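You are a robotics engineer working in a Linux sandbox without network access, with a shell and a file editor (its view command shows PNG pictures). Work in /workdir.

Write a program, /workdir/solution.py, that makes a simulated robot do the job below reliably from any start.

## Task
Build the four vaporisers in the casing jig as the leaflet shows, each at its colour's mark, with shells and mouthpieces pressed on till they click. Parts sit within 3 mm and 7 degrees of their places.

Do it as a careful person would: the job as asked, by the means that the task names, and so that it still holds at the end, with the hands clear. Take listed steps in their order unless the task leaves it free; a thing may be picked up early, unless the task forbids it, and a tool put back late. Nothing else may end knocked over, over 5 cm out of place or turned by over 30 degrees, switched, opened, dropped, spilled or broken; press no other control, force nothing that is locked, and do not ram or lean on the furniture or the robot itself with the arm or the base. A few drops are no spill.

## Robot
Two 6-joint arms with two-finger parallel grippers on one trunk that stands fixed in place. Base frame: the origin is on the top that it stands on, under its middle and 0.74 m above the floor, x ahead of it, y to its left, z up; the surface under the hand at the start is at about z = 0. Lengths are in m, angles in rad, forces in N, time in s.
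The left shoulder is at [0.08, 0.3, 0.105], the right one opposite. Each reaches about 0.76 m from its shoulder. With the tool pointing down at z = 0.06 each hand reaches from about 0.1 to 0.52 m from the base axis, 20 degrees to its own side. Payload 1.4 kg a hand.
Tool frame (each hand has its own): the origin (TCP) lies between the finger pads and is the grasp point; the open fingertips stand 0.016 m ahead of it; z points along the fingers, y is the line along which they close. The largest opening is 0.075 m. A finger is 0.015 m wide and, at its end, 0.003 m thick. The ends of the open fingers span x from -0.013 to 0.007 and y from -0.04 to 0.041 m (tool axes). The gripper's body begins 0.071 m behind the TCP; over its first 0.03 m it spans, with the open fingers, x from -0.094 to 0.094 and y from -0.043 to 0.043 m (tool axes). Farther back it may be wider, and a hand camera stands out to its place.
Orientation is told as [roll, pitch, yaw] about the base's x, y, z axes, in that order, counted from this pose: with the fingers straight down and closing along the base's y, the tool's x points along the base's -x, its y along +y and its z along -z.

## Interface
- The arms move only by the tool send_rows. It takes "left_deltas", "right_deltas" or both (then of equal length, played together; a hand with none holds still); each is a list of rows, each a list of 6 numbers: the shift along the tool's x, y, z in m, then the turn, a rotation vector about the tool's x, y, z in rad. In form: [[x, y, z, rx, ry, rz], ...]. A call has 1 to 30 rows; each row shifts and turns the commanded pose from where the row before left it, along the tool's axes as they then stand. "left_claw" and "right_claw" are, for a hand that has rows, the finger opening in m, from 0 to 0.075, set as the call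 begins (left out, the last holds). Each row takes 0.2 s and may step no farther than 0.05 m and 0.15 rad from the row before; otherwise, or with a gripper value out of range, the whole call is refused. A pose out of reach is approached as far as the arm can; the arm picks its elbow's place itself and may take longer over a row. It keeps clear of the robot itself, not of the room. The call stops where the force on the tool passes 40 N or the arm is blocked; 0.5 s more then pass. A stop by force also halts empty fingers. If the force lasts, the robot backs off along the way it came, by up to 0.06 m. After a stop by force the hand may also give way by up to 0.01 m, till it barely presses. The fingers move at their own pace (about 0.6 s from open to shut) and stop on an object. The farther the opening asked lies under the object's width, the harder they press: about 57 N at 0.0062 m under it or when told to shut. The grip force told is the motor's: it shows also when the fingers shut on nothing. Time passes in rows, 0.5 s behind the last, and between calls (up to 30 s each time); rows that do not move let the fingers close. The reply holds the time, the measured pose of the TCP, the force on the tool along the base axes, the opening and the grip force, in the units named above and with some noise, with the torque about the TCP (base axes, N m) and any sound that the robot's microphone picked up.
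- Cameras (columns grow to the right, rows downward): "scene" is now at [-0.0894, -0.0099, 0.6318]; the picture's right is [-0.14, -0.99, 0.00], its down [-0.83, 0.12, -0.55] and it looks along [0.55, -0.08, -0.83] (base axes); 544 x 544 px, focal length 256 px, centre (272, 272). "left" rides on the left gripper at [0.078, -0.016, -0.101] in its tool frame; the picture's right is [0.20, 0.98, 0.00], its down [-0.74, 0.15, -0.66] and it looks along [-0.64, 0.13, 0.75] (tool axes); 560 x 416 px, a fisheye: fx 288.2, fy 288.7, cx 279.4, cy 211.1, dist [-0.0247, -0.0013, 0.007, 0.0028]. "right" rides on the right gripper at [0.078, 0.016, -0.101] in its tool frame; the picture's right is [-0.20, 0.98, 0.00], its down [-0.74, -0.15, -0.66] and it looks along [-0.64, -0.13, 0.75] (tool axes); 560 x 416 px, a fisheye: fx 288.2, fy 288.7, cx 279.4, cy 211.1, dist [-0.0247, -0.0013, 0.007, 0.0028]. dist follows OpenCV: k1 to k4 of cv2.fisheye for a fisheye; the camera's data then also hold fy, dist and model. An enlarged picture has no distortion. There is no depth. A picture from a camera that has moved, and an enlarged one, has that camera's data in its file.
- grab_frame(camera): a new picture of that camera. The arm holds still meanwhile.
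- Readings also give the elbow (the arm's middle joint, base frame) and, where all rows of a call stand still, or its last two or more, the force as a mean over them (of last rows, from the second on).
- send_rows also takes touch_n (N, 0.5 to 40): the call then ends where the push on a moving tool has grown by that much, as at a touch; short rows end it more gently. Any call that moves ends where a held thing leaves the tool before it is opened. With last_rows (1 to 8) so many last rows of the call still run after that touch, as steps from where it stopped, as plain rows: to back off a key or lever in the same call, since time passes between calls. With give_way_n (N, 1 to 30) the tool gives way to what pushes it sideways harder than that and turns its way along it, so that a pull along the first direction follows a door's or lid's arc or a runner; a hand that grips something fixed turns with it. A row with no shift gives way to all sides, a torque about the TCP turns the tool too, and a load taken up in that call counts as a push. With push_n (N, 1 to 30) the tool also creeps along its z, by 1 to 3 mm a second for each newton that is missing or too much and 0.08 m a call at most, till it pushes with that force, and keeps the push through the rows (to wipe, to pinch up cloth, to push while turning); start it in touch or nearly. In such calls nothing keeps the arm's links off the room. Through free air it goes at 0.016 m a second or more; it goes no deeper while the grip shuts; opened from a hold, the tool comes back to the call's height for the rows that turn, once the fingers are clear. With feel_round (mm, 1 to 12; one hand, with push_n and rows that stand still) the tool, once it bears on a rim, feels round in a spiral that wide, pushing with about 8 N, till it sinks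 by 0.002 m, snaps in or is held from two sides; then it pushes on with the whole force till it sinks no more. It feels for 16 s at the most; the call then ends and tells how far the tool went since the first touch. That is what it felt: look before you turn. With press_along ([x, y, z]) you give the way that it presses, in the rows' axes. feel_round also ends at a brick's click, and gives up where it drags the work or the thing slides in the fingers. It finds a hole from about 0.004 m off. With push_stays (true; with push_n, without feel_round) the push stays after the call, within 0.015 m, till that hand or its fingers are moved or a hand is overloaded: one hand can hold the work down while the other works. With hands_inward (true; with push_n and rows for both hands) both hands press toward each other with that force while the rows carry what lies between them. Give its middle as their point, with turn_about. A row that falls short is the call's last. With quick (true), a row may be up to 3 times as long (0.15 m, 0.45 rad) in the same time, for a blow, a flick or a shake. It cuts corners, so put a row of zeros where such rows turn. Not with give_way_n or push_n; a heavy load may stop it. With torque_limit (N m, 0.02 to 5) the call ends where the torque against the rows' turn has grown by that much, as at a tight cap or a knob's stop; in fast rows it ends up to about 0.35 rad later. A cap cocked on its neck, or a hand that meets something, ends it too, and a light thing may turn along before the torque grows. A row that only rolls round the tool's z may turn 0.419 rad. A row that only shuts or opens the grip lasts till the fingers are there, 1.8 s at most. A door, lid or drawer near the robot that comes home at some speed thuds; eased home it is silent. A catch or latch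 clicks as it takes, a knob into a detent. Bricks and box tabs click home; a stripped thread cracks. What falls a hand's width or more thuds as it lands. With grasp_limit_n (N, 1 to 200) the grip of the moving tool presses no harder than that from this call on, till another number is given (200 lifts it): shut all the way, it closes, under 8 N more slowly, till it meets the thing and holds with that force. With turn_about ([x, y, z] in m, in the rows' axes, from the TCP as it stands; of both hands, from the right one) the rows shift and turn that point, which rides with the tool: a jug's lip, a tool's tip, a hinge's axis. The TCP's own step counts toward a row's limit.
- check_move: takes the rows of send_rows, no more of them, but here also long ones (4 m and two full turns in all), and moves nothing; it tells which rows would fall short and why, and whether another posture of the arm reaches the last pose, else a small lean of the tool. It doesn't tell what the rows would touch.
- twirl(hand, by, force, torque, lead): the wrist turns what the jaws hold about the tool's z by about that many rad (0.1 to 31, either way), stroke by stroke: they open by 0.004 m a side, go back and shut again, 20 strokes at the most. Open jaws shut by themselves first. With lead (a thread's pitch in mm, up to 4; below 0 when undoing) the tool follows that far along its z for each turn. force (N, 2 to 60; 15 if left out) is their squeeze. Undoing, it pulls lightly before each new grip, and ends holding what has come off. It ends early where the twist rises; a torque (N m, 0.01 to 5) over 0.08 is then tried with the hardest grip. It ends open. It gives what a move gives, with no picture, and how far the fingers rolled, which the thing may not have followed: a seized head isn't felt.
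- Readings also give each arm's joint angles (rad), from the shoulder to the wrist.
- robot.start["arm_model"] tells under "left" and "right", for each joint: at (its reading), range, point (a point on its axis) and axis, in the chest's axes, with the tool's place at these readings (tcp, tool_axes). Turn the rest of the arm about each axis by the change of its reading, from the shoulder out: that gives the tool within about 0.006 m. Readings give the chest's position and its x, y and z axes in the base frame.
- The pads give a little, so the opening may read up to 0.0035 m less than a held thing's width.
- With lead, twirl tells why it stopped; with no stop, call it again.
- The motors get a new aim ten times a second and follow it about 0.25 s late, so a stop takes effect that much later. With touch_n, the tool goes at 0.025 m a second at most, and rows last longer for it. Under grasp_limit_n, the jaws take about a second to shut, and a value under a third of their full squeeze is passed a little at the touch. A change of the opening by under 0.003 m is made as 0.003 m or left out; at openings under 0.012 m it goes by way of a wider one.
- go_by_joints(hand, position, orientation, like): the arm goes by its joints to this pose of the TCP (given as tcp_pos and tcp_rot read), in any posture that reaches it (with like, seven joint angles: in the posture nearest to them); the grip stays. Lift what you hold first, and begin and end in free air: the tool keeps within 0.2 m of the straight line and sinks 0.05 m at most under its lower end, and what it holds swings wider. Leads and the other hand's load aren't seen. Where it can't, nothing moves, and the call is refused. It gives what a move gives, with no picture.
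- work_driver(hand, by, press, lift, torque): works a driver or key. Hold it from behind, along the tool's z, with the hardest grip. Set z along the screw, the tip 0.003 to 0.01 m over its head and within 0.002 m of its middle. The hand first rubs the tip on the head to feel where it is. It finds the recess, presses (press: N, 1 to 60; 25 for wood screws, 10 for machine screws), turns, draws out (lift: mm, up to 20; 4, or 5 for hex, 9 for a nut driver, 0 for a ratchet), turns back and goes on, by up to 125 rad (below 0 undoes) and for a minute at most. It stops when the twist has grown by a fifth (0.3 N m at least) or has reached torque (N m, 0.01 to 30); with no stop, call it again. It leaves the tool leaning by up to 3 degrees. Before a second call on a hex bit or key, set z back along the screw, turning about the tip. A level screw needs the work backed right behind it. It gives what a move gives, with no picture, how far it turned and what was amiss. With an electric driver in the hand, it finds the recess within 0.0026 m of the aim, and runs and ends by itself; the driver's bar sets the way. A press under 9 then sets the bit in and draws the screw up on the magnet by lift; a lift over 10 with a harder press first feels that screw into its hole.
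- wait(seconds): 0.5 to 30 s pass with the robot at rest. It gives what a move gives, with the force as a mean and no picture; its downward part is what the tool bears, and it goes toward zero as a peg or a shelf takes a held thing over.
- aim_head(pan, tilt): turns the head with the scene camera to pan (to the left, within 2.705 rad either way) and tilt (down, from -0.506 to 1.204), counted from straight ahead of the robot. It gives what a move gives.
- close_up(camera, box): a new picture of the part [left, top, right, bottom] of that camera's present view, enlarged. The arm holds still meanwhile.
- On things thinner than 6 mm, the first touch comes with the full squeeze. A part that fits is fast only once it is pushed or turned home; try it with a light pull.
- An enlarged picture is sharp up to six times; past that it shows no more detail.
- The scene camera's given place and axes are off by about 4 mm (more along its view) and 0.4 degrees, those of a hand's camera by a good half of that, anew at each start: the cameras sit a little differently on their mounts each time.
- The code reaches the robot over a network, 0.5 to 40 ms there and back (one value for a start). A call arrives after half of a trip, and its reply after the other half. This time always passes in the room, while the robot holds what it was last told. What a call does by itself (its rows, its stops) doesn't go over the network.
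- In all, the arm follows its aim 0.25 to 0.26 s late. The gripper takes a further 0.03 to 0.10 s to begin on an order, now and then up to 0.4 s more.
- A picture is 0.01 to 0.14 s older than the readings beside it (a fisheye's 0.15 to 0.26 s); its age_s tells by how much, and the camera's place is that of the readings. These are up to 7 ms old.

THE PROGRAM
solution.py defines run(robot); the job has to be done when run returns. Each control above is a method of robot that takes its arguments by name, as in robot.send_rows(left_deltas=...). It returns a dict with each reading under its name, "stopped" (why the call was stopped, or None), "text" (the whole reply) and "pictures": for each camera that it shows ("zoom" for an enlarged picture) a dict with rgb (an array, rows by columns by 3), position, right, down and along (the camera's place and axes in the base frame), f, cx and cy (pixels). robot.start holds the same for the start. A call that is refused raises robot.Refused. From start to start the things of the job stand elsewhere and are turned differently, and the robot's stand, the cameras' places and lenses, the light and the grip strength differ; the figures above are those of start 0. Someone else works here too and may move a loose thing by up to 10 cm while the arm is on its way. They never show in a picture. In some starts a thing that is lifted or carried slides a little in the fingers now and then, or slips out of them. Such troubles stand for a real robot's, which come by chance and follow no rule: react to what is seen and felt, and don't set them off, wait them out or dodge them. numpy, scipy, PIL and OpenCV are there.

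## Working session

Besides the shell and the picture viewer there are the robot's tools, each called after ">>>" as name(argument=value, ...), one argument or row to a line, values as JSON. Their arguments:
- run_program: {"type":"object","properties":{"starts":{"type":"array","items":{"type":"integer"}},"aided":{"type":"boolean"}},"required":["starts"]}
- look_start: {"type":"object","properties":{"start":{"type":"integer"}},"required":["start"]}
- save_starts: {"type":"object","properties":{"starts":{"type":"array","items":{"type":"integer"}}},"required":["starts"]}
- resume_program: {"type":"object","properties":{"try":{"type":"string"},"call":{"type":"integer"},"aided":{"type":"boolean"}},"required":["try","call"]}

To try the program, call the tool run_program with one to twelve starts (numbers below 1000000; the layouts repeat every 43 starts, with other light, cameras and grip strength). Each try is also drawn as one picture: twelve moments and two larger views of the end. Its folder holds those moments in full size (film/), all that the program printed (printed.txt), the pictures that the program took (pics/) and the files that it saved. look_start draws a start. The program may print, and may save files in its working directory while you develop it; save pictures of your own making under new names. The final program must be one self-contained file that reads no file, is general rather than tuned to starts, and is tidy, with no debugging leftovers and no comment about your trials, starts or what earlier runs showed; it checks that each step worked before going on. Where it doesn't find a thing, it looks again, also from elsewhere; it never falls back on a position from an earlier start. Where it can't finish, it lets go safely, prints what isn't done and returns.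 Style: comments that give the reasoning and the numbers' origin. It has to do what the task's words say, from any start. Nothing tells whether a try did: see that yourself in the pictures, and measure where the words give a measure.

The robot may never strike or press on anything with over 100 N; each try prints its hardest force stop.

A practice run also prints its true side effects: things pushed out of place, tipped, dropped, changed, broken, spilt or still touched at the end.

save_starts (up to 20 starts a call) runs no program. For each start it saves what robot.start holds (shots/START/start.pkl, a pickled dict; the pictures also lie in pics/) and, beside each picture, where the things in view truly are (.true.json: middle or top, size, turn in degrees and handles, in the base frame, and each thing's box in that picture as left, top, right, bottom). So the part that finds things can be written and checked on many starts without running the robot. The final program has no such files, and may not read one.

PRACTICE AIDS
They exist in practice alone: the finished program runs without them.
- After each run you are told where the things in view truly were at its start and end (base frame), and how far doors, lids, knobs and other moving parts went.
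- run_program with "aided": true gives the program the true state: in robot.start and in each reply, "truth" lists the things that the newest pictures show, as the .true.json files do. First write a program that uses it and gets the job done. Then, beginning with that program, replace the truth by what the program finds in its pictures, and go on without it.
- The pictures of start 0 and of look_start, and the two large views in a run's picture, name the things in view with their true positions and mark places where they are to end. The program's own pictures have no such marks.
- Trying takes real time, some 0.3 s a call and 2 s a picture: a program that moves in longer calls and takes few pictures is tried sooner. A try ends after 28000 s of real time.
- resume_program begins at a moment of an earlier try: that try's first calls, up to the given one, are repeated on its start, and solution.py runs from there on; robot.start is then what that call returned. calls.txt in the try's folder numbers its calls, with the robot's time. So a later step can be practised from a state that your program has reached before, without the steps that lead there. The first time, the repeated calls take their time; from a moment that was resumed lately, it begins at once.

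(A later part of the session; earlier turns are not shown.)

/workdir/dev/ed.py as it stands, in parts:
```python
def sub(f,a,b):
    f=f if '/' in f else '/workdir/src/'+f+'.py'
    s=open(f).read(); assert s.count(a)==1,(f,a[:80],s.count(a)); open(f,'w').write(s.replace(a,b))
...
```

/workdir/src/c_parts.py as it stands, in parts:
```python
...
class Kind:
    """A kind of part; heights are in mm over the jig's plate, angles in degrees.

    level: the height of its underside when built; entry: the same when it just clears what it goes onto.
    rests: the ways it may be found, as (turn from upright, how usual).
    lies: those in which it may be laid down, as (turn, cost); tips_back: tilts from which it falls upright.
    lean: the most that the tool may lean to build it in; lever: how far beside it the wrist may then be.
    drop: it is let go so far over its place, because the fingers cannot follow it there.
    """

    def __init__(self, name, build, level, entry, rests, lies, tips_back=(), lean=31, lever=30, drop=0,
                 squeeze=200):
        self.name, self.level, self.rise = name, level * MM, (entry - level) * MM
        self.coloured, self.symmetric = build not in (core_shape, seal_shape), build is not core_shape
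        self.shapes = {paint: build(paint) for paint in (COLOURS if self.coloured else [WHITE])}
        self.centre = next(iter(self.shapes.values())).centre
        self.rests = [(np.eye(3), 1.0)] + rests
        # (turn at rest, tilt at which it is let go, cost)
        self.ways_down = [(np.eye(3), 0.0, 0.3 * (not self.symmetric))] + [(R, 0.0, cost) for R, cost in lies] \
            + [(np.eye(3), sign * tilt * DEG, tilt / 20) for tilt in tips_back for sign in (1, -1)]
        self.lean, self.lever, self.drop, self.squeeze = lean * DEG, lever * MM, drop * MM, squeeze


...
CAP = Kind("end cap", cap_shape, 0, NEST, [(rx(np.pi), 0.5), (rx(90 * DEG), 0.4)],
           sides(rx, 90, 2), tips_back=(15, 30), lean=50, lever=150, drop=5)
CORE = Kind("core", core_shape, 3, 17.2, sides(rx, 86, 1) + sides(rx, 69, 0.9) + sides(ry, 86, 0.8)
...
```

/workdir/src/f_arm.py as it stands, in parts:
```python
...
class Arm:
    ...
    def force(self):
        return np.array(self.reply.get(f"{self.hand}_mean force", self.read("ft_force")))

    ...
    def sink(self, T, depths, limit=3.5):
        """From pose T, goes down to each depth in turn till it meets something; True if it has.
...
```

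```bash
cd /workdir && cat src/g_plan.py
```

```text
from f_arm import *  # DEV
from scipy.sparse.csgraph import dijkstra  # DEV
from scipy.spatial.distance import cdist  # DEV


# ---------------------------------------------------------------------------
# Planning: the robot as balls, routes between postures, and the choice of grips.
# ---------------------------------------------------------------------------
def finger_balls():
    """Balls (x, y, z, radius) that fill one finger; y counts from the opening."""
    sections, balls = np.array(FINGER[::-1], float).T, []
    for z, count in ((14.5, 4), (11, 5), (6, 5), (0, 5), (-8, 5), (-18, 5), (-30, 5), (-43, 5), (-58, 6)):
        x0, x1, y0, y1 = (np.interp(z, sections[0], column) for column in sections[1:])
        r = (y1 - y0) / 2
        balls += [(x, y0 + r, z, r) for x in np.linspace(x0 + r, x1 - r, count)]
    # The corners that meet the bench first when the hand leans.
    return np.array(balls + [(-8.4, 1.4, 15, 1), (6, 1.4, 15, 1), (6, 2, 8, 1.5), (-89, 12, -57, 7)]) * MM


FINGER_BALLS = finger_balls()
# The gripper's body and motor, and the camera on its strut (y as for the right hand).
BODY_BALLS = np.array([(x, y, -88, 22) for x in (-77, -45, -13) for y in (-28, 0, 28)]
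                      + [(-44, 0, -120, 40), (20, 4, -118, 20), (52, 10, -112, 18), (81, 16, -107, 20)]) * MM
# Link, and a ball in its frame: the upper arm first, then elbow, forearm and wrist.
LINK_BALLS = [(1, (0, 0, z), 46) for z in (70, 135, 200)] + [(2, (0, 0, 0), 56), (2, (-55, 0, 20), 50)] \
    + [(2, (-60, 0, z), 46) for z in (90, 165)] + [(3, (0, 0, 0), 50), (3, (-40, 0, 70), 45), (4, (0, 0, 10), 45)]
# The head's pole leans back from its foot between the arms.
POLE_BALLS = np.array([(5 - 0.28 * z, 0, z, 40) for z in range(30, 620, 45)] + [(-100, 0, 650, 90)]) * MM
FAR = 40 * MM  # more room than this counts as free


def hand_balls(opening, side):
    """The hand's balls in the tool's frame, for one opening or a stack of them."""
    finger = FINGER_BALLS + np.asarray(opening)[..., None, None] / 2 * [0, 1, 0, 0]
    body = np.broadcast_to(BODY_BALLS * [1, -side, 1, 1], finger.shape[:-2] + BODY_BALLS.shape)
    return np.concatenate([finger, finger * [1, -1, 1, 1], body], -2)


def placed(T, balls):
    """Balls moved by stacks of poses."""
    P = balls[..., :3] @ np.swapaxes(T[..., :3, :3], -1, -2) + T[..., None, :3, 3]
    return np.concatenate([P, np.broadcast_to(balls[..., 3:], P.shape[:-1] + (1,))], -1)


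def arm_balls(arm, Q, hand):
    frames = link_frames(arm.foot, Q)
    links = [placed(frames[link], np.array([[*at, r]]) * MM) for link, at, r in LINK_BALLS]
    return np.concatenate(links + [placed(frames[-1], hand)], -2)


def foot_balls(arm):
    return placed(arm.foot, np.array([(0, 0, -75, 50), (0, 0, -40, 50), (15, 0, 0, 55)]) * MM)


def room_among(things, balls):
    """How far each ball is from the nearest thing, up to FAR."""
    flat = balls.reshape(-1, 4)
    P, r = np.ascontiguousarray(flat[:, :3]), flat[:, 3]
    room = np.full(len(P), FAR)
    if len(P) and things:
        reach = cdist([t.middle for t in things], P) - r
        for thing, distance in zip(things, reach):
            near = np.flatnonzero(distance < thing.shape.radius + FAR)
            if len(near):
                distance = thing.shape.distance(apply(inv(thing.T), P[near])) - r[near]
                room[near] = np.minimum(room[near], distance)
    return room.reshape(balls.shape[:-1])


class Space:
    """What one arm has to keep clear of while the other is parked."""

    def __init__(self, arm, other, things, floor=0.0):
        self.arm, self.things, self.floor = arm, list(things), floor
        parked = arm_balls(other, PARKED, BODY_BALLS)
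        self.robot = np.vstack([POLE_BALLS, foot_balls(other), parked])

    def rooms(self, Q, opening, load=None):
        """For each posture, the room to things and the room over the bench.

        `load` is the held shape with its pose in the tool's frame.
        """
        hand = hand_balls(opening, self.arm.side)
        if load is not None:
            points = apply(load[1], load[0].points[::len(load[0].points) // 70])
            hand = np.vstack([hand, np.c_[points, np.full(len(points), MM)]])
        balls = arm_balls(self.arm, Q, hand)
        room = room_among(self.things, balls).min(-1)
        flat, n = balls.reshape(-1, 4), len(LINK_BALLS)
        apart = (cdist(flat[:, :3], self.robot[:, :3]) - self.robot[:, 3]).min(1) - flat[:, 3]
        room = np.minimum(room, apart.reshape(balls.shape[:-1]).min(-1))
        own = np.concatenate([np.broadcast_to(foot_balls(self.arm), Q.shape[:-1] + (3, 4)), balls[..., :3, :]], -2)
        tip = balls[..., n - 3:, None, :]
        apart = np.linalg.norm(tip[..., :3] - own[..., None, :, :3], axis=-1) - tip[..., 3] - own[..., None, :, 3]
        return np.minimum(room, apart.min((-1, -2))), (balls[..., n - 7:, 2] - balls[..., n - 7:, 3]).min(-1) - self.floor

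    def room(self, Q, opening, load=None):
        return np.minimum(*self.rooms(Q, opening, load))

    REACH = np.array([0.4, 0.45, 0.35, 0.26, 0.24, 0.13])  # about how far a radian moves the hand

    def route(self, start, goal, opening, load, rng):
        """Postures, one per row, from start to goal; the rows are short where room is scarce."""
        ends = np.array([start, goal])
        end_room = np.maximum(self.room(ends, opening, load), MM)
        raised = joints_for(self.arm.foot, np.array([shift(z=z) @ T for T in link_frames(self.arm.foot, ends)[-1]
                                                     for z in (0.02, 0.045, 0.08, 0.13)]))
        edges = {}

        def edge(a, b):
            key = a.tobytes() + b.tobytes()
            if key not in edges:
                Q = np.linspace(a, b, 2 + int(norm((b - a) * self.REACH) / (12 * MM)))
                edges[key] = Q, self.room(Q, opening, load)
            return edges[key]

        # Corners are cut and the arm trails by some mm, so 25 mm is asked for, less near the ends.
        for care, count in ((1, 30), (1, 70), (0.6, 70), (0.3, 120)):
            share = rng.choice([0, 1, *rng.random(3)], (4 * count, 1))
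            picks = start + share * (goal - start) + [0, -0.2, -0.15, 0, 0, 0] \
                + rng.normal(size=(4 * count, 6)) * 0.3 * rng.random((4 * count, 1)) ** 0.5 * count / 50
            picks = np.vstack([raised, picks, PARKED])
            picks = picks[np.isfinite(self.arm.strain(picks))]
            nodes = np.vstack([ends, picks[self.room(picks, opening, load) > 0.7 * care * end_room.min()][:count]])
            length = cdist(nodes * self.REACH, nodes * self.REACH) + 0.04
            for _ in range(3 * count):
                total, before = dijkstra(length, indices=1, return_predecessors=True)
                if np.isinf(total[0]):
                    break
                stops = [0]
                while stops[-1] != 1:
                    stops.append(before[stops[-1]])
                for i, j in zip(stops, stops[1:]):
                    Q, room = edge(nodes[i], nodes[j])
                    away = cdist(Q * self.REACH, ends * self.REACH)
                    need = care * np.minimum((0.7 * end_room + 0.25 * away).min(1), 25 * MM)
                    if ((room < need) & (away.min(1) > 8 * MM)).any():
                        length[i, j] = length[j, i] = np.inf
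                        break
                else:
                    legs = [edge(nodes[i], nodes[j]) for i, j in zip(stops, stops[1:])]
                    return self.timed(np.vstack([leg[0] for leg in legs]), np.concatenate([leg[1] for leg in legs]))
        raise Trouble(f"no free way for the {self.arm.hand} arm")

    def timed(self, Q, room):
        """A densely sampled way as rows, each within the interface's limits."""
        T = link_frames(self.arm.foot, Q)[-1]
        turn = Rotation.from_matrix(np.swapaxes(T[:-1, :3, :3], 1, 2) @ T[1:, :3, :3]).magnitude()
        rows = np.max([np.linalg.norm(np.diff(T[:, :3, 3], axis=0), axis=1) / 0.046, turn / 0.14,
                       np.linalg.norm(np.diff(Q, axis=0) * self.REACH, axis=1)
                       / np.clip(1.6 * room[1:], 14 * MM, 64 * MM)], axis=0)
        clock = np.r_[0, np.cumsum(rows + 1e-9)]
        ticks = np.linspace(0, clock[-1], int(np.ceil(clock[-1])) + 1)[1:]
        return np.array([np.interp(ticks, clock, q) for q in Q.T]).T

    def vantages(self, point, distances, rng, count=2500):
        """Free postures from which the hand's camera sees the point beyond the fingers."""
        arm = self.arm
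        sight = -unit(rng.normal(size=(count, 3)) * [1, 1, 0] * 0.5 + UP)
        right = unit(np.cross(sight, rng.normal(size=(count, 3))))
        C = np.zeros((count, 4, 4)) + np.eye(4)
        # The fingers fill the picture's lower half, so the point is kept 18 degrees above its middle.
        C[:, :3, :3] = np.stack([right, np.cross(sight, right), sight], -1) @ rx(-18 * DEG)
        C[:, :3, 3] = point - sight * rng.uniform(*distances, (count, 1))
        Q = joints_for(arm.foot, C @ inv(arm.mount))
        keep = np.flatnonzero(arm.strain(Q) < 0.3)[:200]
        Q, eye = Q[keep], C[keep, :3, 3]
        ray = point + np.linspace(0.2, 0.9, 12)[:, None, None] * (eye - point)
        foot = foot_balls(arm)
        clear = room_among(self.things, np.concatenate([ray, np.zeros(ray.shape[:2] + (1,))], -1)).min(0) > 10 * MM
        clear &= (np.linalg.norm(ray[:, :, None] - foot[:, :3], axis=-1) > foot[:, 3]).all((0, 2))
        return Q[clear & (self.room(Q, arm.opening) > 22 * MM)]


TIP = FINGER[0][0] * MM  # the fingertips, ahead of the TCP
BACK = 32 * MM  # from this far back the hand looks at a part, and so far it withdraws
LIFT = 25 * MM
HOVER = 14 * MM  # over what a part goes onto, the hand first looks from this height
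SPARES = ((7 * MM, 0.0), (4 * MM, 0.25), (2.2 * MM, 0.9))  # room between finger and part, and its cost


class Grips:
    """The ways to take a kind of part, as poses G of the tool in the part's frame.

    A hold is (axis that the fingers close along, width, heights of its middle, cost, bites),
    a bite being how far the tips pass that middle. The tool may come from any side about the axis.
    """

    def __init__(self, kind, *holds):
        found = []
        for axis, width, heights, cost, bites in holds:
            for height, bite, angle, flip in itertools.product(heights, bites, np.arange(-180, 180, 6) * DEG, (1, -1)):
                y = flip * np.eye(3)[axis]
                z = -rot(y * angle) @ UP
                G = pose(np.array([np.cross(y, z), y, z]).T, height * MM * UP + (bite * MM - TIP) * z)
                shallow = 0.8 * (max(bites) - bite) / max(max(bites) - min(bites), 1)
                found.append((G, width * MM, height * MM, abs(angle), cost + shallow + 0.02 * abs(height - heights[0])))
        G, width, *rest = (np.array(column) for column in zip(*found))
        # Fingers that go 1 mm too deep must still not meet a wider piece of the part.
        balls = placed(G @ shift(z=MM), hand_balls(width + 0.8 * MM, 1))
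        shape = next(iter(kind.shapes.values()))
        free = [(shape.distance(b[:, :3]) > b[:, 3]).all() for b in balls]
        self.G, self.width, self.height, self.lean, self.cost = (column[free] for column in (G, width, *rest))
        self.family = np.unique(self.G[:, :3, :3].round(3).reshape(-1, 9) + 0.0, axis=0, return_inverse=True)[1].ravel()
        self.lowest = placed(self.G, hand_balls(self.width, 1))


@functools.lru_cache
def grips_of(kind):
    holds = {CAP: [(1, 24, [6], 0, [2.5, 0.5]), (0, 38, [6], 0.4, [2.5, 0.5]),
                   (1, 19.5, [14.5], 0.8, [1, 0]), (0, 33.7, [14.5], 1.2, [1, 0])],
             CORE: [(1, 18.4, [57, 63], 0, [8, 4, 1.5]), (0, 31.6, [57, 63], 0.4, [8, 4, 1.5])],
             SHELL: [(1, 24, [60, 48, 36], 0, [7, 3]), (0, 38, [60, 66, 48, 36], 0.4, [7, 3])],
             SEAL: [(1, 9.4, [10.5], 0, [4, 2, 0.5]), (0, 15.9, [10.5], 0.4, [4, 2, 0.5])],
             MOUTHPIECE: [(1, 10.4, [26], 0, [4, 2]), (0, 23, [24.5], 1.2, [4, 2]),
                          (0, 38, [9], 0.3, [6, 4, 2]), (1, 24, [9], 0.5, [2, 0.5])]}
    return Grips(kind, *holds[kind])


class Move:
    """One carry: which arm takes which part with which grip, and where it lets it go.

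    `rest` is the pose that the part then settles in on the bench, None if it is built in.
    """

    def __init__(self, cost=np.inf, arm=None, part=None, grip=0, spare=0.0, target=None, release=0.0, rest=None):
        self.cost, self.arm, self.part, self.target, self.rest = cost, arm, part, target, rest
        if part:
            grips = grips_of(part.kind)
            self.G, self.width, self.height = grips.G[grip], grips.width[grip], grips.height[grip]
            self.opening, self.release = self.width + 2 * spare, self.width + 2 * release


def cheapest(moves):
    return min(moves, key=lambda move: move.cost, default=Move())


class Planner:
    """Chooses grips and, where one grip will not do, places to set the part down between them.

    Costs come as one number for each grip, inf where that grip cannot be had.
    """

    REGRIP = 1.5  # the cost of setting a part down and taking it again

    def __init__(self, arms, things, part):
        self.arms, self.part, self.grips = arms, part, grips_of(part.kind)
        self.things = [t for t in things if t is not part]
        self.spaces = {arm: Space(arm, other, self.things) for arm, other in zip(arms, arms[::-1])}

    def above_bench(self, T):
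        balls = self.grips.lowest
        return (balls[..., :3] @ T[2, :3] + T[2, 3] - balls[..., 3]).min(-1) > 1.2 * MM

    def rate(self, arm, T, wanted=True, rise=LIFT):
        """The cost of each wanted grip on the part at T, and the spare opening that it has there."""
        cost, spare = np.full(len(self.grips.G), np.inf), np.zeros(len(self.grips.G))
        index = np.flatnonzero(wanted & self.above_bench(T))
        tool = T @ self.grips.G[index]
        stops = [tool, tool @ shift(z=-BACK / 3), tool @ shift(z=-BACK), shift(z=rise / 2) @ tool, shift(z=rise) @ tool]
        Q = joints_for(arm.foot, np.array(stops))
        strain = arm.strain(Q).max(0)
        again = np.isfinite(strain)
        for extra, price in SPARES:
            index, Q, strain = index[again], Q[:, again], strain[again]
            if len(index) == 0:
                break
            room, floor = (r.min(0) for r in self.spaces[arm].rooms(Q, self.grips.width[index] + 2 * extra))
            now = price + strain + 2 * ramp(-room, -7 * MM, -MM) ** 2 + 0.5 * ramp(-floor, -3 * MM, -MM)
            better = (room > 1.2 * MM) & (floor > MM) & (now < cost[index])
            cost[index[better]], spare[index[better]] = now[better], extra
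            again = (room < 7 * MM) & (room > -8 * MM)
        return cost, spare

    def picks(self):
        rated = {arm: self.rate(arm, self.part.T) for arm in self.arms}
        return {arm: (cost + self.grips.cost, spare) for arm, (cost, spare) in rated.items()}

    def can_pick(self):
        return any(np.isfinite(cost).any() for cost, _ in self.picks.values())

    def builds(self, seat):
        """(arm, seat, costs, spares) for each way round that the part may sit."""
        kind, builds = self.part.kind, []
        for arm, T in itertools.product(self.arms, [seat, seat @ pose(rz(np.pi))][:1 + kind.symmetric]):
            cost, spare = self.rate(arm, shift(z=kind.drop) @ T, self.grips.lean < kind.lean, kind.rise + HOVER)
            # The wrist is soft: a push goes straight down only if the wrist stands over the part.
            wrist = levers(link_frames(arm.foot, joints_for(arm.foot, T @ self.grips.G)), T[:3, 3])[:, 3:, 2]
            builds.append((arm, T, cost + np.nan_to_num(wrist ** 2).sum(1) / kind.lever ** 2, spare))
        return builds

    def spots(self):
        """Free places on the bench, the roomiest first, with what each costs."""
        xy = np.stack(np.meshgrid(np.arange(0.1, 0.48, 0.015), np.arange(-0.5, 0.5, 0.015)), -1).reshape(-1, 2)
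        room = room_among(self.things, np.c_[xy, np.full(len(xy), 5 * MM), np.full(len(xy), 28 * MM)])
        chosen = []
        for i in np.argsort(-room, kind="stable")[:(room > 0).sum()]:
            if np.linalg.norm(xy[chosen] - xy[i], axis=1).min(initial=1) > 0.05:
                chosen.append(i)
        return xy[chosen], 0.6 * (1 - room[chosen] / FAR)

    def places(self):
        """Poses to let the part go in, the poses that it then comes to rest in, and their costs."""
        kind, shape, found = self.part.kind, self.part.shape, []
        xy, prices = self.spots()
        for R, tilt, price in kind.ways_down:
            held, down = resting(shape, rx(tilt) @ R, np.zeros(2)), resting(shape, R, np.zeros(2))
            down[:2, 3] += (apply(held, shape.corners) - apply(down, shape.corners))[np.argmin(shape.corners @ held[2, :3]), :2] * [0, 1]
            for (x, y), extra in zip(xy, prices):
                for yaw in np.arange(0, 360, 30) * DEG:
                    T = pose(rz(yaw), (x, y, 0))
                    found.append((T @ held, T @ down, price + extra))
        return [np.array(column) for column in zip(*found)]

    def table(self, arm, places):
        """The cost of each grip at each of many places, with no look at the things around.

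        Grips that differ only by some millimetres along the part are reckoned as one.
        """
        table = np.full((len(places), len(self.grips.G)), np.inf, np.float32)
        tilts = np.round(places[:, 2, :3], 3)
        for tilt in np.unique(tilts, axis=0):
            rows = np.flatnonzero((tilts == tilt).all(1))
            usable = np.flatnonzero(self.above_bench(places[rows[0]]))
            _, first, same = np.unique(self.grips.family[usable], return_index=True, return_inverse=True)
            tool = places[rows, None] @ self.grips.G[usable[first]]
            strain = arm.strain(joints_for(arm.foot, np.array([tool, tool @ shift(z=-BACK)]))).max(0)
            table[np.ix_(rows, usable)] = strain[:, same]
        return table

    def by_way_of(self, builds=None, wish=0.0):
        """The best move to a free place, with what it costs to go on from there to the `builds`."""
        held, down, price = self.places
        price = price + wish + self.REGRIP
        puts = {arm: self.table(arm, held) for arm in self.arms}
        onward, after = {}, 0.0
        if builds:
            takes = {arm: self.table(arm, down) + self.grips.cost for arm in self.arms}
            onward = {arm: np.min([cost for a, _, cost, _ in builds if a is arm], axis=0) for arm in self.arms}
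            for further in (True, True, False):  # it may have to be set down twice more
                after = np.min([(takes[arm] + onward[arm]).min(1) for arm in self.arms], axis=0)
                if further:
                    onward = {arm: np.minimum(onward[arm], (puts[arm] + (price + after + 1)[:, None]).min(0))
                              for arm in self.arms}
        hoped = np.min([(puts[arm] + self.picks[arm][0]).min(1) for arm in self.arms], axis=0) + price + after
        best = Move()
        for tried in range(80):
            k = hoped.argmin()
            if hoped[k] >= best.cost - 0.2 or (tried > 10 and np.isfinite(best.cost)):
                break
            rest = np.inf if builds else 0
            for arm, cost in onward.items():
                hope = takes[arm][k] + cost
                wanted = np.isfinite(hope) & (hope <= np.sort(hope)[50])
                rest = min(rest, (self.rate(arm, down[k], wanted)[0] + self.grips.cost + cost).min())
            for arm in self.arms if np.isfinite(rest) else ():
                cost, spare = self.picks[arm]
                hope = puts[arm][k] + cost
                put, release = self.rate(arm, held[k], np.isfinite(hope) & (hope <= np.sort(hope)[50]))
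                total = cost + put + price[k] + rest
                i = total.argmin()
                best = cheapest([best, Move(total[i], arm, self.part, i, spare[i], held[k], release[i], down[k])])
            # What was wrong with this place is likely to be wrong with its neighbours, too.
            hoped += 0.15 * (np.linalg.norm(held[:, :3, 3] - held[k, :3, 3], axis=1) < 0.04)
            hoped[k] = np.inf
        return best

    def to_seat(self, seat):
        """The first move of the best way to build the part in; its cost is inf if there is none."""
        if not self.can_pick():
            return Move()
        builds, moves = self.builds(seat), []
        for arm, T, cost, release in builds:
            total = self.picks[arm][0] + cost
            i = total.argmin()
            moves.append(Move(total[i], arm, self.part, i, self.picks[arm][1][i], T, release[i]))
        if cheapest(moves).cost > self.REGRIP + 1 and any(np.isfinite(cost).any() for _, _, cost, _ in builds):
            moves.append(self.by_way_of(builds))
        return cheapest(moves)
```

```bash
cd /workdir && cat src/h_bench.py src/i_job.py; cat dev/plantest.py
```

```text
from g_plan import *  # DEV


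# ---------------------------------------------------------------------------
# The bench: what stands where, as the cameras last saw it.
# ---------------------------------------------------------------------------
class Nest:
    """A place in the jig, and the parts built in it so far."""

    def __init__(self, jig, k, colour):
        self.T, self.colour, self.parts = jig.T @ shift((k - 1.5) * PITCH * MM, 0, PLATE * MM), colour, []

    def seat(self, kind):
        return self.T @ shift(z=kind.level)

    def upright(self, T):
        """The nest's own pose, shifted and turned on the plate to lie under pose T."""
        M = inv(self.T) @ T
        return self.T @ pose(rz(wrap(np.arctan2(M[1, 0], M[0, 0]), np.pi)), (*M[:2, 3], 0))


class Bench:
    def __init__(self, robot):
        self.robot, self.rng = robot, np.random.default_rng(0)
        self.arms = [Arm(robot, hand) for hand in ("left", "right")]
        self.parts, self.nests = new_parts(), []
        self.jig, self.furniture = None, []
        self.base = [Thing("pole", POLE_FOOT, shift(5 * MM))] + [
            Thing("plate", ARM_PLATE, shift(*arm.read_foot[:2, 3])) for arm in self.arms]
        self.out = None  # the arm that is not parked
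        self.floor = 0.0  # the height that the hands keep above

    def things(self, without=None):
        """All that stands on the bench."""
        held = [arm.held for arm in self.arms]
        return [t for t in self.base + self.furniture + self.parts
                if t.T is not None and t is not without and t not in held]

    def loose(self):
        built = [part for nest in self.nests for part in nest.parts]
        return [part for part in self.parts if part not in built]

    def space(self, arm):
        return Space(arm, self.arms[arm is self.arms[0]], self.things(), self.floor)

    # -- Getting about ----------------------------------------------------------

    def travel(self, arm, Q, opening=None):
        """Takes an arm to a posture through free air, after parking the other."""
        if self.out not in (None, arm):
            self.park()
        self.out = arm
        load = (arm.held.shape, arm.in_hand) if arm.held else None
        width = arm.read("gripper_width") if opening is None else max(opening, arm.opening)
        arm.follow(self.space(arm).route(arm.posture, Q, width, load, self.rng), opening)

    def go(self, arm, T, opening=None):
        Q = joints_for(arm.foot, T)
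        if np.isnan(Q).any():
            raise Trouble(f"the {arm.hand} arm is too short")
        self.travel(arm, Q, opening)

    def park(self):
        if self.out:
            self.travel(self.out, PARKED)
            self.out = None

    def unfold(self):
        """From the start, both hands go straight up and back; nothing has been seen yet."""
        for arm in self.arms:
            arm.learn_mount()
            Q = np.linspace(arm.posture, PARKED, 40)
            arm.follow(self.space(arm).timed(Q, np.full(len(Q), FAR)), 40 * MM)

    # -- The scene camera -------------------------------------------------------

    def overview(self, pan=0.0, tilt=1.05):
        """One sharp picture of the bench, put together from enlarged tiles; None without a jig in it."""
        self.robot.aim_head(pan=pan, tilt=tilt)
        frame = self.robot.grab_frame(camera="scene")["pictures"]["scene"]
        gains = white_balance(frame["rgb"][200:350, 200:350])
        coarse = View(frame, gains)
        jig = self.jig.T if self.jig else find_jig(coarse)
        if jig is None:
            return None
        corners = [(x, jig[1, 3] + y, 0) for x in (-0.05, 0.62) for y in (-0.5, 0.42)]
        uv = np.clip(coarse.pixels(np.array(corners)), 0, coarse.size - 1)
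        low, high = uv.min(0) - (0, 12), uv.max(0)
        f = 1000  # gives about 1.3 px per mm at the bench
        zoom, tile = f / frame["f"], coarse.size[0] * frame["f"] / f
        centre = (np.array([frame["cx"], frame["cy"]]) - low) * zoom
        size = tuple(int(n) for n in (high - low) * zoom)
        image, tiles = np.zeros((size[1], size[0], 3), np.uint8), [frame]
        counts = np.ceil((high - low) / (0.98 * tile)).astype(int)
        for u, v in itertools.product(*(np.linspace(a, max(a, b - tile), n) for a, b, n in zip(low, high, counts))):
            u, v = np.clip((u, v), 0, coarse.size - tile)
            box = [float(x) for x in (u, v, u + tile, v + tile)]
            tiles.append(self.robot.close_up(camera="scene", box=box)["pictures"]["zoom"])
        for picture in tiles:
            k = f / picture["f"]
            M = np.c_[k * np.eye(2), centre - 0.5 - k * (np.array([picture["cx"], picture["cy"]]) - 0.5)]
            cv2.warpAffine(picture["rgb"], M, size, image, cv2.INTER_LINEAR, cv2.BORDER_TRANSPARENT)
        view = View(dict(frame, rgb=image, f=f, cx=centre[0], cy=centre[1]), gains)
        # The jig lies level on the bench, which tells how the camera truly sits.
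        prior = spread([6, 6, 12], 0.4, view.C[:3, :3]) + spread(0, [0, 0, 3])
        fit = locate(view, JIG, jig, prior, [p for p in self.parts if p.T is not None], 8 * MM)
        dev.say("jig support", fit.support)  # DEV
        if fit.support < 0.4:
            return None
        if self.jig is None:
            P, ray = fit.world[:3, 3], fit.world[:3, 3] - view.C[:3, 3]
            self.jig = Thing("jig", JIG, pose(rz(np.arctan2(fit.world[1, 0], fit.world[0, 0])), P - ray * P[2] / ray[2]))
            self.nests = [Nest(self.jig, k, colour) for k, colour in enumerate(COLOURS)]
        view.C = self.jig.T @ inv(fit.T)
        return view

    def furnish(self, view):
        """Rack, leaflet and the next station's lid are sought where the station's plan has them,
        counted from the jig; the walls belong to the bench that the jig is screwed to."""
        self.furniture = [self.jig]
        for name, shape, place, play in (("rack", RACK, (0, 0.114), 15), ("leaflet", LEAFLET, (0, 0.218), 15),
                                         ("lid", LID, (-0.42, 0.045), 8)):
            fit = locate(view, shape, self.jig.T @ shift(*place), spread([play, play, 0.5], [0.1, 0.1, 3]), slack=2 * play * MM)
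            dev.say(name, fit.support, dev.six(gap(self.jig.T @ shift(*place), fit.world)))  # DEV
            self.furniture.append(Thing(name, shape, fit.world))
        for size, place in (((100, 1400), (0.572, 0)), ((2000, 100), (0, 0.462)), ((420, 420), (-0.7, 0.18))):
            height = 900 if 100 in size else 150
            self.furniture.append(Thing("wall", Shape([block(MIXED, 0, height, *size)], spacing=1), self.jig.T @ shift(*place)))

    def zone(self, P):
        """Whether a part of this job can be at P: between lid and wall, and not behind the leaflet."""
        x, y, _ = apply(inv(self.jig.T), P)
        return -0.37 < x < 0.52 and y < (0.225 if abs(x) < 0.21 else 0.4) and P[0] > -0.08

    def robot_screens(self):
        """The parked robot as it hides the bench from a camera."""
        screens = [self.base[0]]
        for arm in self.arms:
            screens.append(Thing("foot", ARM_FOOT, shift(*arm.read_foot[:2, 3])))
            screens.append(Thing("upper arm", UPPER_ARM, link_frames(arm.foot, arm.posture)[1]))
        return screens

    def search(self, view, distance, screens=()):
        flat = self.furniture[:3] + self.base[1:]
        search = Search(view, flat, self.robot_screens() + list(screens), self.zone, distance)
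        found = search.run([p for p in self.parts if p.T is None], [p for p in self.parts if p.T is not None])
        for part in found:
            leaning = part.kind is CORE and part.T[2, 2] < 0.9
            part.doubt = spread([2.5, 2.5, 3 if leaning else 0.7], [4, 4, 5] if leaning else [1, 1, 5])
            dev.say("found", part.name, (part.middle * 1e3).round(), "tilt", round(np.arccos(part.T[2, 2]) / DEG))  # DEV
        return found

    def survey(self):
        """Looks at the whole bench anew."""
        self.park()
        views = (self.overview(*aim) for aim in ((0, 1.05), (-0.3, 0.95), (0.3, 0.95)))
        view = next((view for view in views if view is not None), None)
        if view is None:
            raise Trouble("the jig is not to be seen")
        self.furnish(view)
        for part in self.loose():
            part.T = None
        self.search(view, 0.75)
        dev.scene(view, self.parts)  # DEV

    # -- The hand cameras -------------------------------------------------------

    def calibrate(self, arm):
        """Shows the arm the jig from the postures that teach it most."""
        self.floor = 0.095  # a core that was not seen may stand anywhere, also on the jig
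        space = self.space(arm)
        choices = np.vstack([space.vantages(self.jig.T[:3, 3], (0.22, far), self.rng)[:40] for far in (0.29, 0.4)])
        good, mounted = 0, 0
        for _ in range(10):
            def worth(Q):
                read = arm.as_read(Q)
                slopes = arm.slopes(lambda errors: inv(arm.camera(errors, read)) @ self.jig.T)
                far = norm(arm.camera(None, read)[:3, 3] - self.jig.T[:3, 3]) / 0.25
                return (np.linalg.slogdet(slopes @ arm.doubt @ slopes.T + arm.REST * far ** 2)[1] - 12 * np.log(far)
                        - 2 * norm((Q - arm.posture) * Space.REACH))
            if good == 5 or len(choices) == 0:
                break
            best = np.argmax([worth(Q) for Q in choices])
            self.travel(arm, choices[best], (40 * MM, 14 * MM)[min(mounted, 1)])
            choices = np.delete(choices, best, 0)
            if mounted < 2:
                mounted += arm.learn_mount()
            view = arm.look(apply(self.jig.T, JIG.corners) if good else None, 20 * MM)
            before = arm.camera()  # DEV
            fit = arm.find(view, JIG, self.jig.T, np.zeros((6, 6)), self.things(self.jig), trust=0.55)
            dev.fit(view, fit, "calibrate")  # DEV
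            dev.say("   surprise %.1f" % fit.surprise, dev.six(gap(before, arm.camera())), "left", dev.six(gap(self.jig.T, fit.world)))  # DEV
            good += fit.support > 0.55 and fit.surprise < 5
        dev.say(arm.hand, dev.six(arm.errors[:6]), arm.errors[6:16] / DEG, dev.six(arm.errors[16:]))  # DEV
        self.floor = 0.0
        if good < 3:
            raise Trouble(f"the {arm.hand} hand's camera does not find the jig")
from h_bench import *  # DEV


def carried(doubt, lever):
    """The covariance of a pose, for a point that is fixed to it at `lever`."""
    A = np.eye(6)
    A[:3, 3:] = -skew(lever)
    return A @ doubt @ A.T


class Job(Bench):
    def near(self, point, without=None):
        return [t for t in self.things(without) if t.shape.radius < 0.2 and norm(t.middle - point) < t.shape.radius + 0.12]

    def sight(self, arm, part):
        """Where this arm will meet a loose part."""
        view = arm.look(apply(part.T, part.shape.corners), 16 * MM)
        guesses = [part.T] if part.kind.symmetric else [part.T, part.T @ pose(rz(np.pi))]
        fits = [arm.find(view, part.shape, T, part.doubt, self.near(part.middle, part), trust=2) for T in guesses]
        k = np.argmax([f.sharpness for f in fits])
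        fit = arm.find(view, part.shape, guesses[k], part.doubt, self.near(part.middle, part))
        dev.fit(view, fit, part.name)  # DEV
        dev.say("   sharp", [round(f.sharpness, 2) for f in fits], "surprise %.1f" % fit.surprise, dev.six(gap(guesses[k], fit.world)))  # DEV
        if fit.support < 0.55:
            raise Trouble(f"the {part.name} is not where it was")
        part.T, part.doubt = fit.world, fit.doubt + spread(1, 0.5)
        return k == 0

    def feel_load(self, arm, view, others=(), loose=1.0):
        """Measures how the held part sits in the fingers. It can slide and swing between them."""
        part, M, back = arm.held, inv(arm.mount), inv(view.C)
        others = [(t.shape, back @ t.T) for t in others] + [(arm.screens()[0].shape, M)]

        def fit_from(in_hand, shifts, turns, slack):
            R = turn6(M[:3, :3])
            prior = R @ carried(spread(shifts, turns), in_hand[:3, 3] - TIP / 2 * UP) @ R.T
            return Fit(view, part.shape, M @ in_hand, prior, others, slack)

        fit = fit_from(arm.in_hand, np.array([1, 0.4, 1]) * loose, np.array([0.7, 2, 0.7]) * loose, 4 * MM)
        if fit.support < 0.72:
            swung = [shift(z=TIP / 2) @ pose(ry(a * DEG)) @ shift(z=-TIP / 2) @ arm.in_hand for a in (0, -15, 15, -35, 35)]
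            fit = max([fit] + [fit_from(T, [5, 0.6, 5], [2, 10, 2], 12 * MM) for T in swung], key=lambda f: f.sharpness)
        dev.say("   in hand", dev.six(gap(arm.in_hand, arm.mount @ fit.T)))  # DEV
        if fit.support > 0.5:
            arm.in_hand = arm.mount @ fit.T
        return fit

    def check_load(self, arm):
        view = arm.look(apply(arm.tool @ arm.in_hand, arm.held.shape.corners), 14 * MM)
        fit = self.feel_load(arm, view, self.near(apply(arm.tool, [0, 0, 0])), 1.5)
        dev.fit(view, fit, "held")  # DEV
        return fit.support > 0.5

    def take(self, move):
        arm, part = move.arm, move.part
        self.go(arm, part.T @ move.G @ shift(z=-BACK), move.opening)
        for _ in range(3):
            if not self.sight(arm, part):
                return False
            tool = part.T @ move.G
            off = gap(arm.tool, tool @ shift(z=-BACK))
            if norm(off[:3]) < 6 * MM and norm(off[3:]) < 8 * DEG:
                break
            arm.line(tool @ shift(z=-BACK), rest=1)
        arm.line(tool @ shift(z=-0.8 * BACK), tool @ shift(z=-2 * MM), step=8 * MM)
        arm.settle(tool, 0.7 * MM)
        in_hand = inv(arm.tool) @ part.T
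        dev.say("   closing", dev.six(gap(inv(move.G), in_hand)), arm.force)  # DEV
        arm.stay(opening=0.0, grasp_limit_n=part.kind.squeeze)
        dev.say("   width", arm.read("gripper_width") / MM, move.width / MM, arm.read("grasp_force"), arm.force)  # DEV
        # The jaws have centred the part and squared it up between them.
        off = gap(inv(move.G) @ shift(z=move.height), in_hand @ shift(z=move.height)) * [1, 0, 1, 0, 1, 0]
        arm.held, arm.in_hand = part, nudge(inv(move.G) @ shift(z=move.height), off) @ shift(z=-move.height)
        arm.line(shift(z=LIFT) @ arm.tool, step=8 * MM, rest=1)
        self.check_load(arm)
        return True

    def let_go(self, move):
        arm = move.arm
        arm.stay(opening=move.release)
        move.part.T = arm.tool @ arm.in_hand
        arm.held = None
        arm.line(arm.tool @ shift(z=-BACK), step=8 * MM, rest=1)

    def set_down(self, move):
        arm, part = move.arm, move.part
        self.go(arm, shift(z=LIFT) @ move.target @ inv(arm.in_hand))
        self.check_load(arm)
        dev.checkpoint("over place " + part.name, self, move)  # DEV
        over = shift(z=3 * MM) @ move.target @ inv(arm.in_hand)
        arm.line(over, step=8 * MM)
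        arm.settle(over, 1.5 * MM)
        arm.sink(arm.tool, np.array([2, 3.5, 5, 7]) * MM, 2.5)
        arm.ease()
        self.let_go(move)
        part.T, part.doubt = move.rest, spread([2.5, 2.5, 0.7], [1, 1, 4])
        view = arm.look(apply(part.T, part.shape.corners), 30 * MM)
        fit = arm.find(view, part.shape, part.T, part.doubt, self.near(part.middle, part))
        dev.fit(view, fit, "rests")  # DEV
        dev.say("   rests", dev.six(gap(part.T, fit.world)), dev.truth(part.name))  # DEV

    def view_nest(self, arm, nest, points):
        """A picture with the jig in it, which tells where the camera truly is. Returns it with the
        move from true poses to the poses that this arm has to go to for them."""
        view = arm.look(np.vstack([points, nest.T[:3, 3]]), 42 * MM)
        fit = arm.find(view, JIG, self.jig.T, np.zeros((6, 6)), self.things(self.jig))
        view.jig_fit = fit  # DEV
        dev.say("   jig", dev.six(gap(self.jig.T, fit.world)), "sd", dev.six(np.sqrt(np.diag(fit.doubt))))  # DEV
        local = fit.world @ inv(self.jig.T)
        view.C = inv(local) @ view.C
        return view, local

    def measure(self, arm, view, local, part, T, doubt):
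        """Fits a part that stands in the jig; doubt is in its own axes."""
        screens = [Thing(t.name, t.shape, inv(local) @ t.T) for t in arm.screens()]
        R = turn6(T[:3, :3])
        return locate(view, part.shape, T, R @ doubt @ R.T + spread(0.25, 0.15), self.near(T[:3, 3], part) + screens, 4 * MM)

    def aim(self, move, nest):
        """Looks at the held part and at what it goes onto. Returns where this arm has to
        bring the part for it to go in, and where it will then sit."""
        arm, kind = move.arm, move.part.kind
        view, local = self.view_nest(arm, nest, apply(arm.tool @ arm.in_hand, move.part.shape.corners))
        held = self.feel_load(arm, view, self.near(nest.T[:3, 3]))
        fits = [view.jig_fit, held]  # DEV
        turned = inv(nest.seat(kind)) @ move.target  # it may go in either way round
        mouth = seat = nest.T
        if nest.parts:
            base = nest.parts[min(len(nest.parts), 3) - 1]
            fit = self.measure(arm, view, local, base, base.T, base.doubt)
            fits.append(fit)  # DEV
            dev.say("   base", dev.six(gap(base.T, fit.world)))  # DEV
            T = fit.world if fit.support > 0.55 else base.T
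            mouth = seat = nest.upright(T @ shift(z=kind.level + kind.rise - base.kind.level))
            if kind is SHELL:  # the core may lean, but the shell ends on the cap
                seat = nest.upright(nest.parts[0].T)
        dev.fit(view, fits, "aim")  # DEV
        return local @ mouth @ shift(z=kind.level + kind.rise) @ turned, local @ seat @ shift(z=kind.level) @ turned

    def enter(self, move, nest):
        """Brings the held part down to its seat; returns the seat."""
        arm, kind = move.arm, move.part.kind
        mouth, seat = self.aim(move, nest)
        for attempt in range(20):
            arm.line(shift(z=4 * MM) @ mouth @ inv(arm.in_hand), step=6 * MM, rest=1)
            mouth, seat = self.aim(move, nest)
            over = shift(z=2 * MM) @ mouth @ dev.offset(kind) @ inv(arm.in_hand)
            arm.line(over)
            arm.settle(over)
            dev.say("   settled", dev.six(gap(mouth, arm.tool @ arm.in_hand)), arm.force)  # DEV
            met = arm.sink(over, np.arange(3, min(2 + kind.rise / MM - kind.drop / MM + 1, 8), 1.5) * MM)
            height = gap(seat, arm.tool @ arm.in_hand)[2]
            dev.say("   entry", met, "%.1f" % ((height - kind.rise) / MM), dev.own(mouth, arm.tool @ arm.in_hand), arm.force)  # DEV
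            if dev.probing(kind, met):  # DEV
                arm.ease()  # DEV
                arm.line(shift(z=kind.rise + 4 * MM - height) @ arm.tool, step=3 * MM)  # DEV
                continue  # DEV
            if not met or height < kind.rise - 3 * MM:
                return seat
            arm.ease()
        raise Trouble(f"the {move.part.name} does not go in")

    def build_in(self, move, nest):
        arm, part, kind = move.arm, move.part, move.part.kind
        self.go(arm, shift(z=kind.rise + HOVER) @ move.target @ inv(arm.in_hand))
        dev.checkpoint("hover " + part.name, self, move, nest)  # DEV
        self.finish(move, nest)

    def finish(self, move, nest):
        arm, part, kind = move.arm, move.part, move.part.kind
        seat = self.enter(move, nest)
        height = gap(seat, arm.tool @ arm.in_hand)[2]
        if kind is SHELL:
            here = shift(z=height) @ seat @ inv(arm.in_hand)
            arm.line(shift(z=10 * MM - height) @ here, step=5 * MM, touch_n=12)
            height = gap(seat, arm.tool @ arm.in_hand)[2]
        end = kind.drop - 2.5 * MM
        met = arm.sink(arm.tool, np.arange(2 * MM, height - end + 1.9 * MM, 2 * MM))
        dev.say("   lowered", met, dev.own(seat, arm.tool @ arm.in_hand), arm.force)  # DEV
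        arm.sounds = []
        for _ in range(10 if kind in (SHELL, MOUTHPIECE) else 0):
            why = arm.bear(seat[:3, 3], 4)
            dev.say("   press", dev.own(seat, arm.tool @ arm.in_hand), arm.force.round(1), arm.sounds)  # DEV
            if why or "snap" in arm.sounds or arm.force[2] > 30:
                break
        arm.ease()
        dev.say("   eased", dev.own(seat, arm.tool @ arm.in_hand), arm.force.round())  # DEV
        self.let_go(move)
        view, local = self.view_nest(arm, nest, apply(move.target, part.shape.corners))
        T = move.target if kind is CAP else nest.upright(nest.parts[0].T) @ inv(nest.T) @ move.target
        fit = self.measure(arm, view, local, part, T, spread([1.2, 1.2, 1], [2, 2, 2.5] if kind is CORE else [0.7, 0.7, 2.5]))
        dev.fit(view, [view.jig_fit, fit], "built")  # DEV
        dev.say("   built", dev.own(move.target, fit.world), dev.truth(part.name))  # DEV
        part.T, part.doubt = fit.world, spread([0.4, 0.4, 0.2], [0.8, 0.8, 0.8] if kind is CORE else [0.3, 0.3, 0.8])
        nest.parts.append(part)
        dev.checkpoint("built " + part.name, self)  # DEV

    def next_move(self, kind, nests):
        options = []
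        for nest in nests if kind.coloured else nests[:1]:
            for part in self.loose():
                if part.kind is kind and part.T is not None and part.paint in (nest.colour, WHITE):
                    move = Planner(self.arms, self.things(), part).to_seat(nest.seat(kind))
                    options.append((move.cost + 0.3 * (move.arm is not self.out), move, nest))
        return min(options, key=lambda option: option[0])[1:]

    def work(self):
        self.unfold()
        self.survey()
        for arm in self.arms:
            self.calibrate(arm)
        dev.checkpoint("calibrated", self)  # DEV
        self.build_all()

    def build_all(self):
        for step, kind in enumerate(STEPS):
            while nests := [nest for nest in dev.choose(self) if len(nest.parts) == step]:
                move, nest = self.next_move(kind, nests)
                if np.isinf(move.cost):
                    raise Trouble(f"no grip on the {move.part.name}")
                dev.say("MOVE", move.part.name, move.arm.hand, "cost %.1f width %.0f height %.0f lean %.0f" % (move.cost, move.width / MM, move.height / MM, np.arccos(-move.G[2, 2]) / DEG), "final" if move.rest is None else "via")  # DEV
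                if self.take(move):
                    self.build_in(move, nest) if move.rest is None else self.set_down(move)
        self.park()


def run(robot):
    job = Job(robot)
    try:
        job.work()
    except Trouble as trouble:
        dev.say("TROUBLE", trouble)  # DEV
        print(trouble)
import sys; sys.path.insert(0,'/workdir/src')
from g_plan import *
import pickle,time
np.set_printoptions(precision=2,suppress=True,linewidth=200)
class R: start=pickle.load(open('/workdir/shots/0/start.pkl','rb'))
arms=[Arm(R,h) for h in ('left','right')]
def fixtures(J,rack):
    return [Thing('jig',JIG,J),Thing('rack',RACK,rack),Thing('leaflet',LEAFLET,J@shift(0,0.212)),Thing('lid',LID,J@shift(-.42,.045)),
     Thing('wall',Shape([block(MIXED,0,900,100,1400)],spacing=1),J@shift(0.57,0)),Thing('wall',Shape([block(MIXED,0,900,1800,100)],spacing=1),J@shift(0,0.46)),
     Thing('pole',Shape([block(MIXED,0,45,110,110,54)],spacing=1),shift(0.005))]
for k in STEPS: t=time.time(); print(k.name,len(grips_of(k).G),round(time.time()-t,2),end='; ')
print()
for s in [int(a) for a in sys.argv[1:]]:
    lay=pickle.load(open(f'/tmp/lay{s}.pkl','rb')); J=lay['J']; parts=new_parts()
    for p,T in zip(parts,lay['parts']): p.T=T
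    fx=fixtures(J,lay['rack']); print('start',s,J[:2,3]); t=time.time()
    for kind in STEPS:
        out=[]
        for n,p in enumerate([p for p in parts if p.kind is kind]):
            seat=J@shift((n-1.5)*PITCH*MM,0,PLATE*MM+kind.level)
            txt=''
            for _ in range(4):
                if p.T is None: txt='none'; break
                m=Planner(arms,fx+[q for q in parts if q.T is not None],p).to_seat(seat)
                if np.isinf(m.cost): txt+=' FAIL%s t%.0f'%(p.middle[:2],np.arccos(p.T[2,2])/DEG); break
                txt+='%s%.1f w%.0f a%.0f'%(m.arm.hand[0],m.cost,m.width/MM,np.arccos(-m.G[2,2])/DEG)
                if m.rest is None: break
                txt+='>t%.0f>'%(np.arccos(np.clip(m.target[2,2],-1,1))/DEG); p.T=m.rest
            p.T=seat; out.append(txt)
        print('  ',kind.name[:5],' | '.join(out))
    print('   time %.0f'%(time.time()-t))
```

```bash
cd /workdir && export OMP_NUM_THREADS=1 OPENBLAS_NUM_THREADS=1 && cat dev/ed.py && python3 - <<'E'
import sys; sys.path.insert(0,'dev')
from ed import *
sub('src/g_plan.py','''[(1, 24, [6], 0, [2.5, 0.5]), (0, 38, [6], 0.4, [2.5, 0.5]),
                   (1, 19.5, [14.5], 0.8, [1, 0]), (0, 33.7, [14.5], 1.2, [1, 0])]''','''[(1, 24, [7], -0.6, [1.5, 0]), (0, 38, [7], -0.2, [1.5, 0]),
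                   (1, 19.5, [14.5], 1.4, [1, 0]), (0, 33.7, [14.5], 1.8, [1, 0])]''')
sub('src/c_parts.py','lever=150, drop=5)','lever=150, drop=4.5)')
sub('src/c_parts.py','drop: it is let go so far over its place, because the fingers cannot follow it there.','drop: the fingers may come to rest on a rim, and let it fall, so far over its place.')
sub('src/i_job.py','np.arange(3, min(2 + kind.rise / MM - kind.drop / MM + 1, 8), 1.5) * MM','np.array([3, 4.5, 6, 7.5]) * MM')
sub('src/i_job.py','height < kind.rise - 3 * MM','height < kind.rise - 2.5 * MM')
sub('src/i_job.py','''        end = kind.drop - 2.5 * MM
        met = arm.sink(arm.tool, np.arange(2 * MM, height - end + 1.9 * MM, 2 * MM))''','''        met = arm.force[2] > 3.5 or arm.sink(arm.tool, np.arange(2 * MM, height + 4.4 * MM, 2 * MM))''')
E
ls /tmp/lay*.pkl; python3 dev/plantest.py 0 10
```

```text
def sub(f,a,b):
    f=f if '/' in f else '/workdir/src/'+f+'.py'
    s=open(f).read(); assert s.count(a)==1,(f,a[:80],s.count(a)); open(f,'w').write(s.replace(a,b))
def cut(f,a,b,new):
    """replace from the start of a up to (not including) b"""
    f=f if '/' in f else '/workdir/src/'+f+'.py'
    s=open(f).read(); assert s.count(a)==1,(f,a[:80],s.count(a)); i=s.index(a); j=s.index(b,i+1) if b else len(s); open(f,'w').write(s[:i]+new+s[j:])
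/tmp/lay0.pkl
/tmp/lay1.pkl
/tmp/lay10.pkl
/tmp/lay11.pkl
/tmp/lay12.pkl
/tmp/lay13.pkl
/tmp/lay14.pkl
/tmp/lay2.pkl
/tmp/lay3.pkl
/tmp/lay5.pkl
/tmp/lay6.pkl
/tmp/lay7.pkl
end cap 548 0.14; core 1440 0.31; shell 1680 0.33; top seal 288 0.1; mouthpiece 718 0.23; 
start 0 [ 0.25 -0.06]
   end c l0.5 w38 a0 | l-0.0 w24 a0 | r-0.0 w24 a0 | none
   core l2.3 w18 a66>t0>l0.0 w18 a12 | r0.0 w18 a12 | r0.0 w18 a12 | r0.6 w32 a12
   shell l3.9 w38 a48>t0>l0.3 w24 a12 | l0.6 w24 a12 | r2.5 w38 a66>t0>r0.3 w24 a12 | l5.2 w38 a90>t90>l2.6 w38 a48>t0>r0.4 w24 a12
   top s l1.4 w9 a6 | r1.5 w9 a6 | r1.8 w16 a6 | r1.9 w16 a0
   mouth r5.9 w38 a102>t111>r3.5 w38 a60>t24>l0.1 w10 a12 | r3.7 w38 a60>t24>r0.1 w10 a12 | r5.9 w38 a102>t111>r3.5 w38 a60>t24>r0.1 w10 a12 | r4.0 w38 a60>t24>r0.2 w10 a12
   time 77
start 10 [0.3  0.04]
   end c l0.4 w38 a0 | r0.1 w24 a6 | l0.7 w38 a6 | l0.1 w24 a6
   core l0.0 w18 a12 | l0.4 w32 a12 | l0.0 w18 a12 | l4.9 w32 a72>t86>l2.4 w32 a48
   shell l3.7 w38 a60>t0>l0.4 w24 a12 | l2.4 w38 a48>t0>l0.4 w24 a12 | l2.7 w38 a48>t0>l0.7 w24 a12 | l2.4 w38 a48>t0>r0.5 w24 a12
   top s l1.4 w9 a6 | l1.5 w9 a6 | r1.6 w9 a12 | r1.5 w9 a6
   mouth r6.3 w38 a108>t111>r3.5 w38 a72>t24>l0.2 w10 a12 | r6.3 w38 a126>t111>r3.5 w38 a72>t24>l0.2 w10 a12 | l8.3 w38 a120>t111>l3.7 w38 a72>t24>l0.3 w10 a12 | r0.2 w10 a12
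   time 80
```

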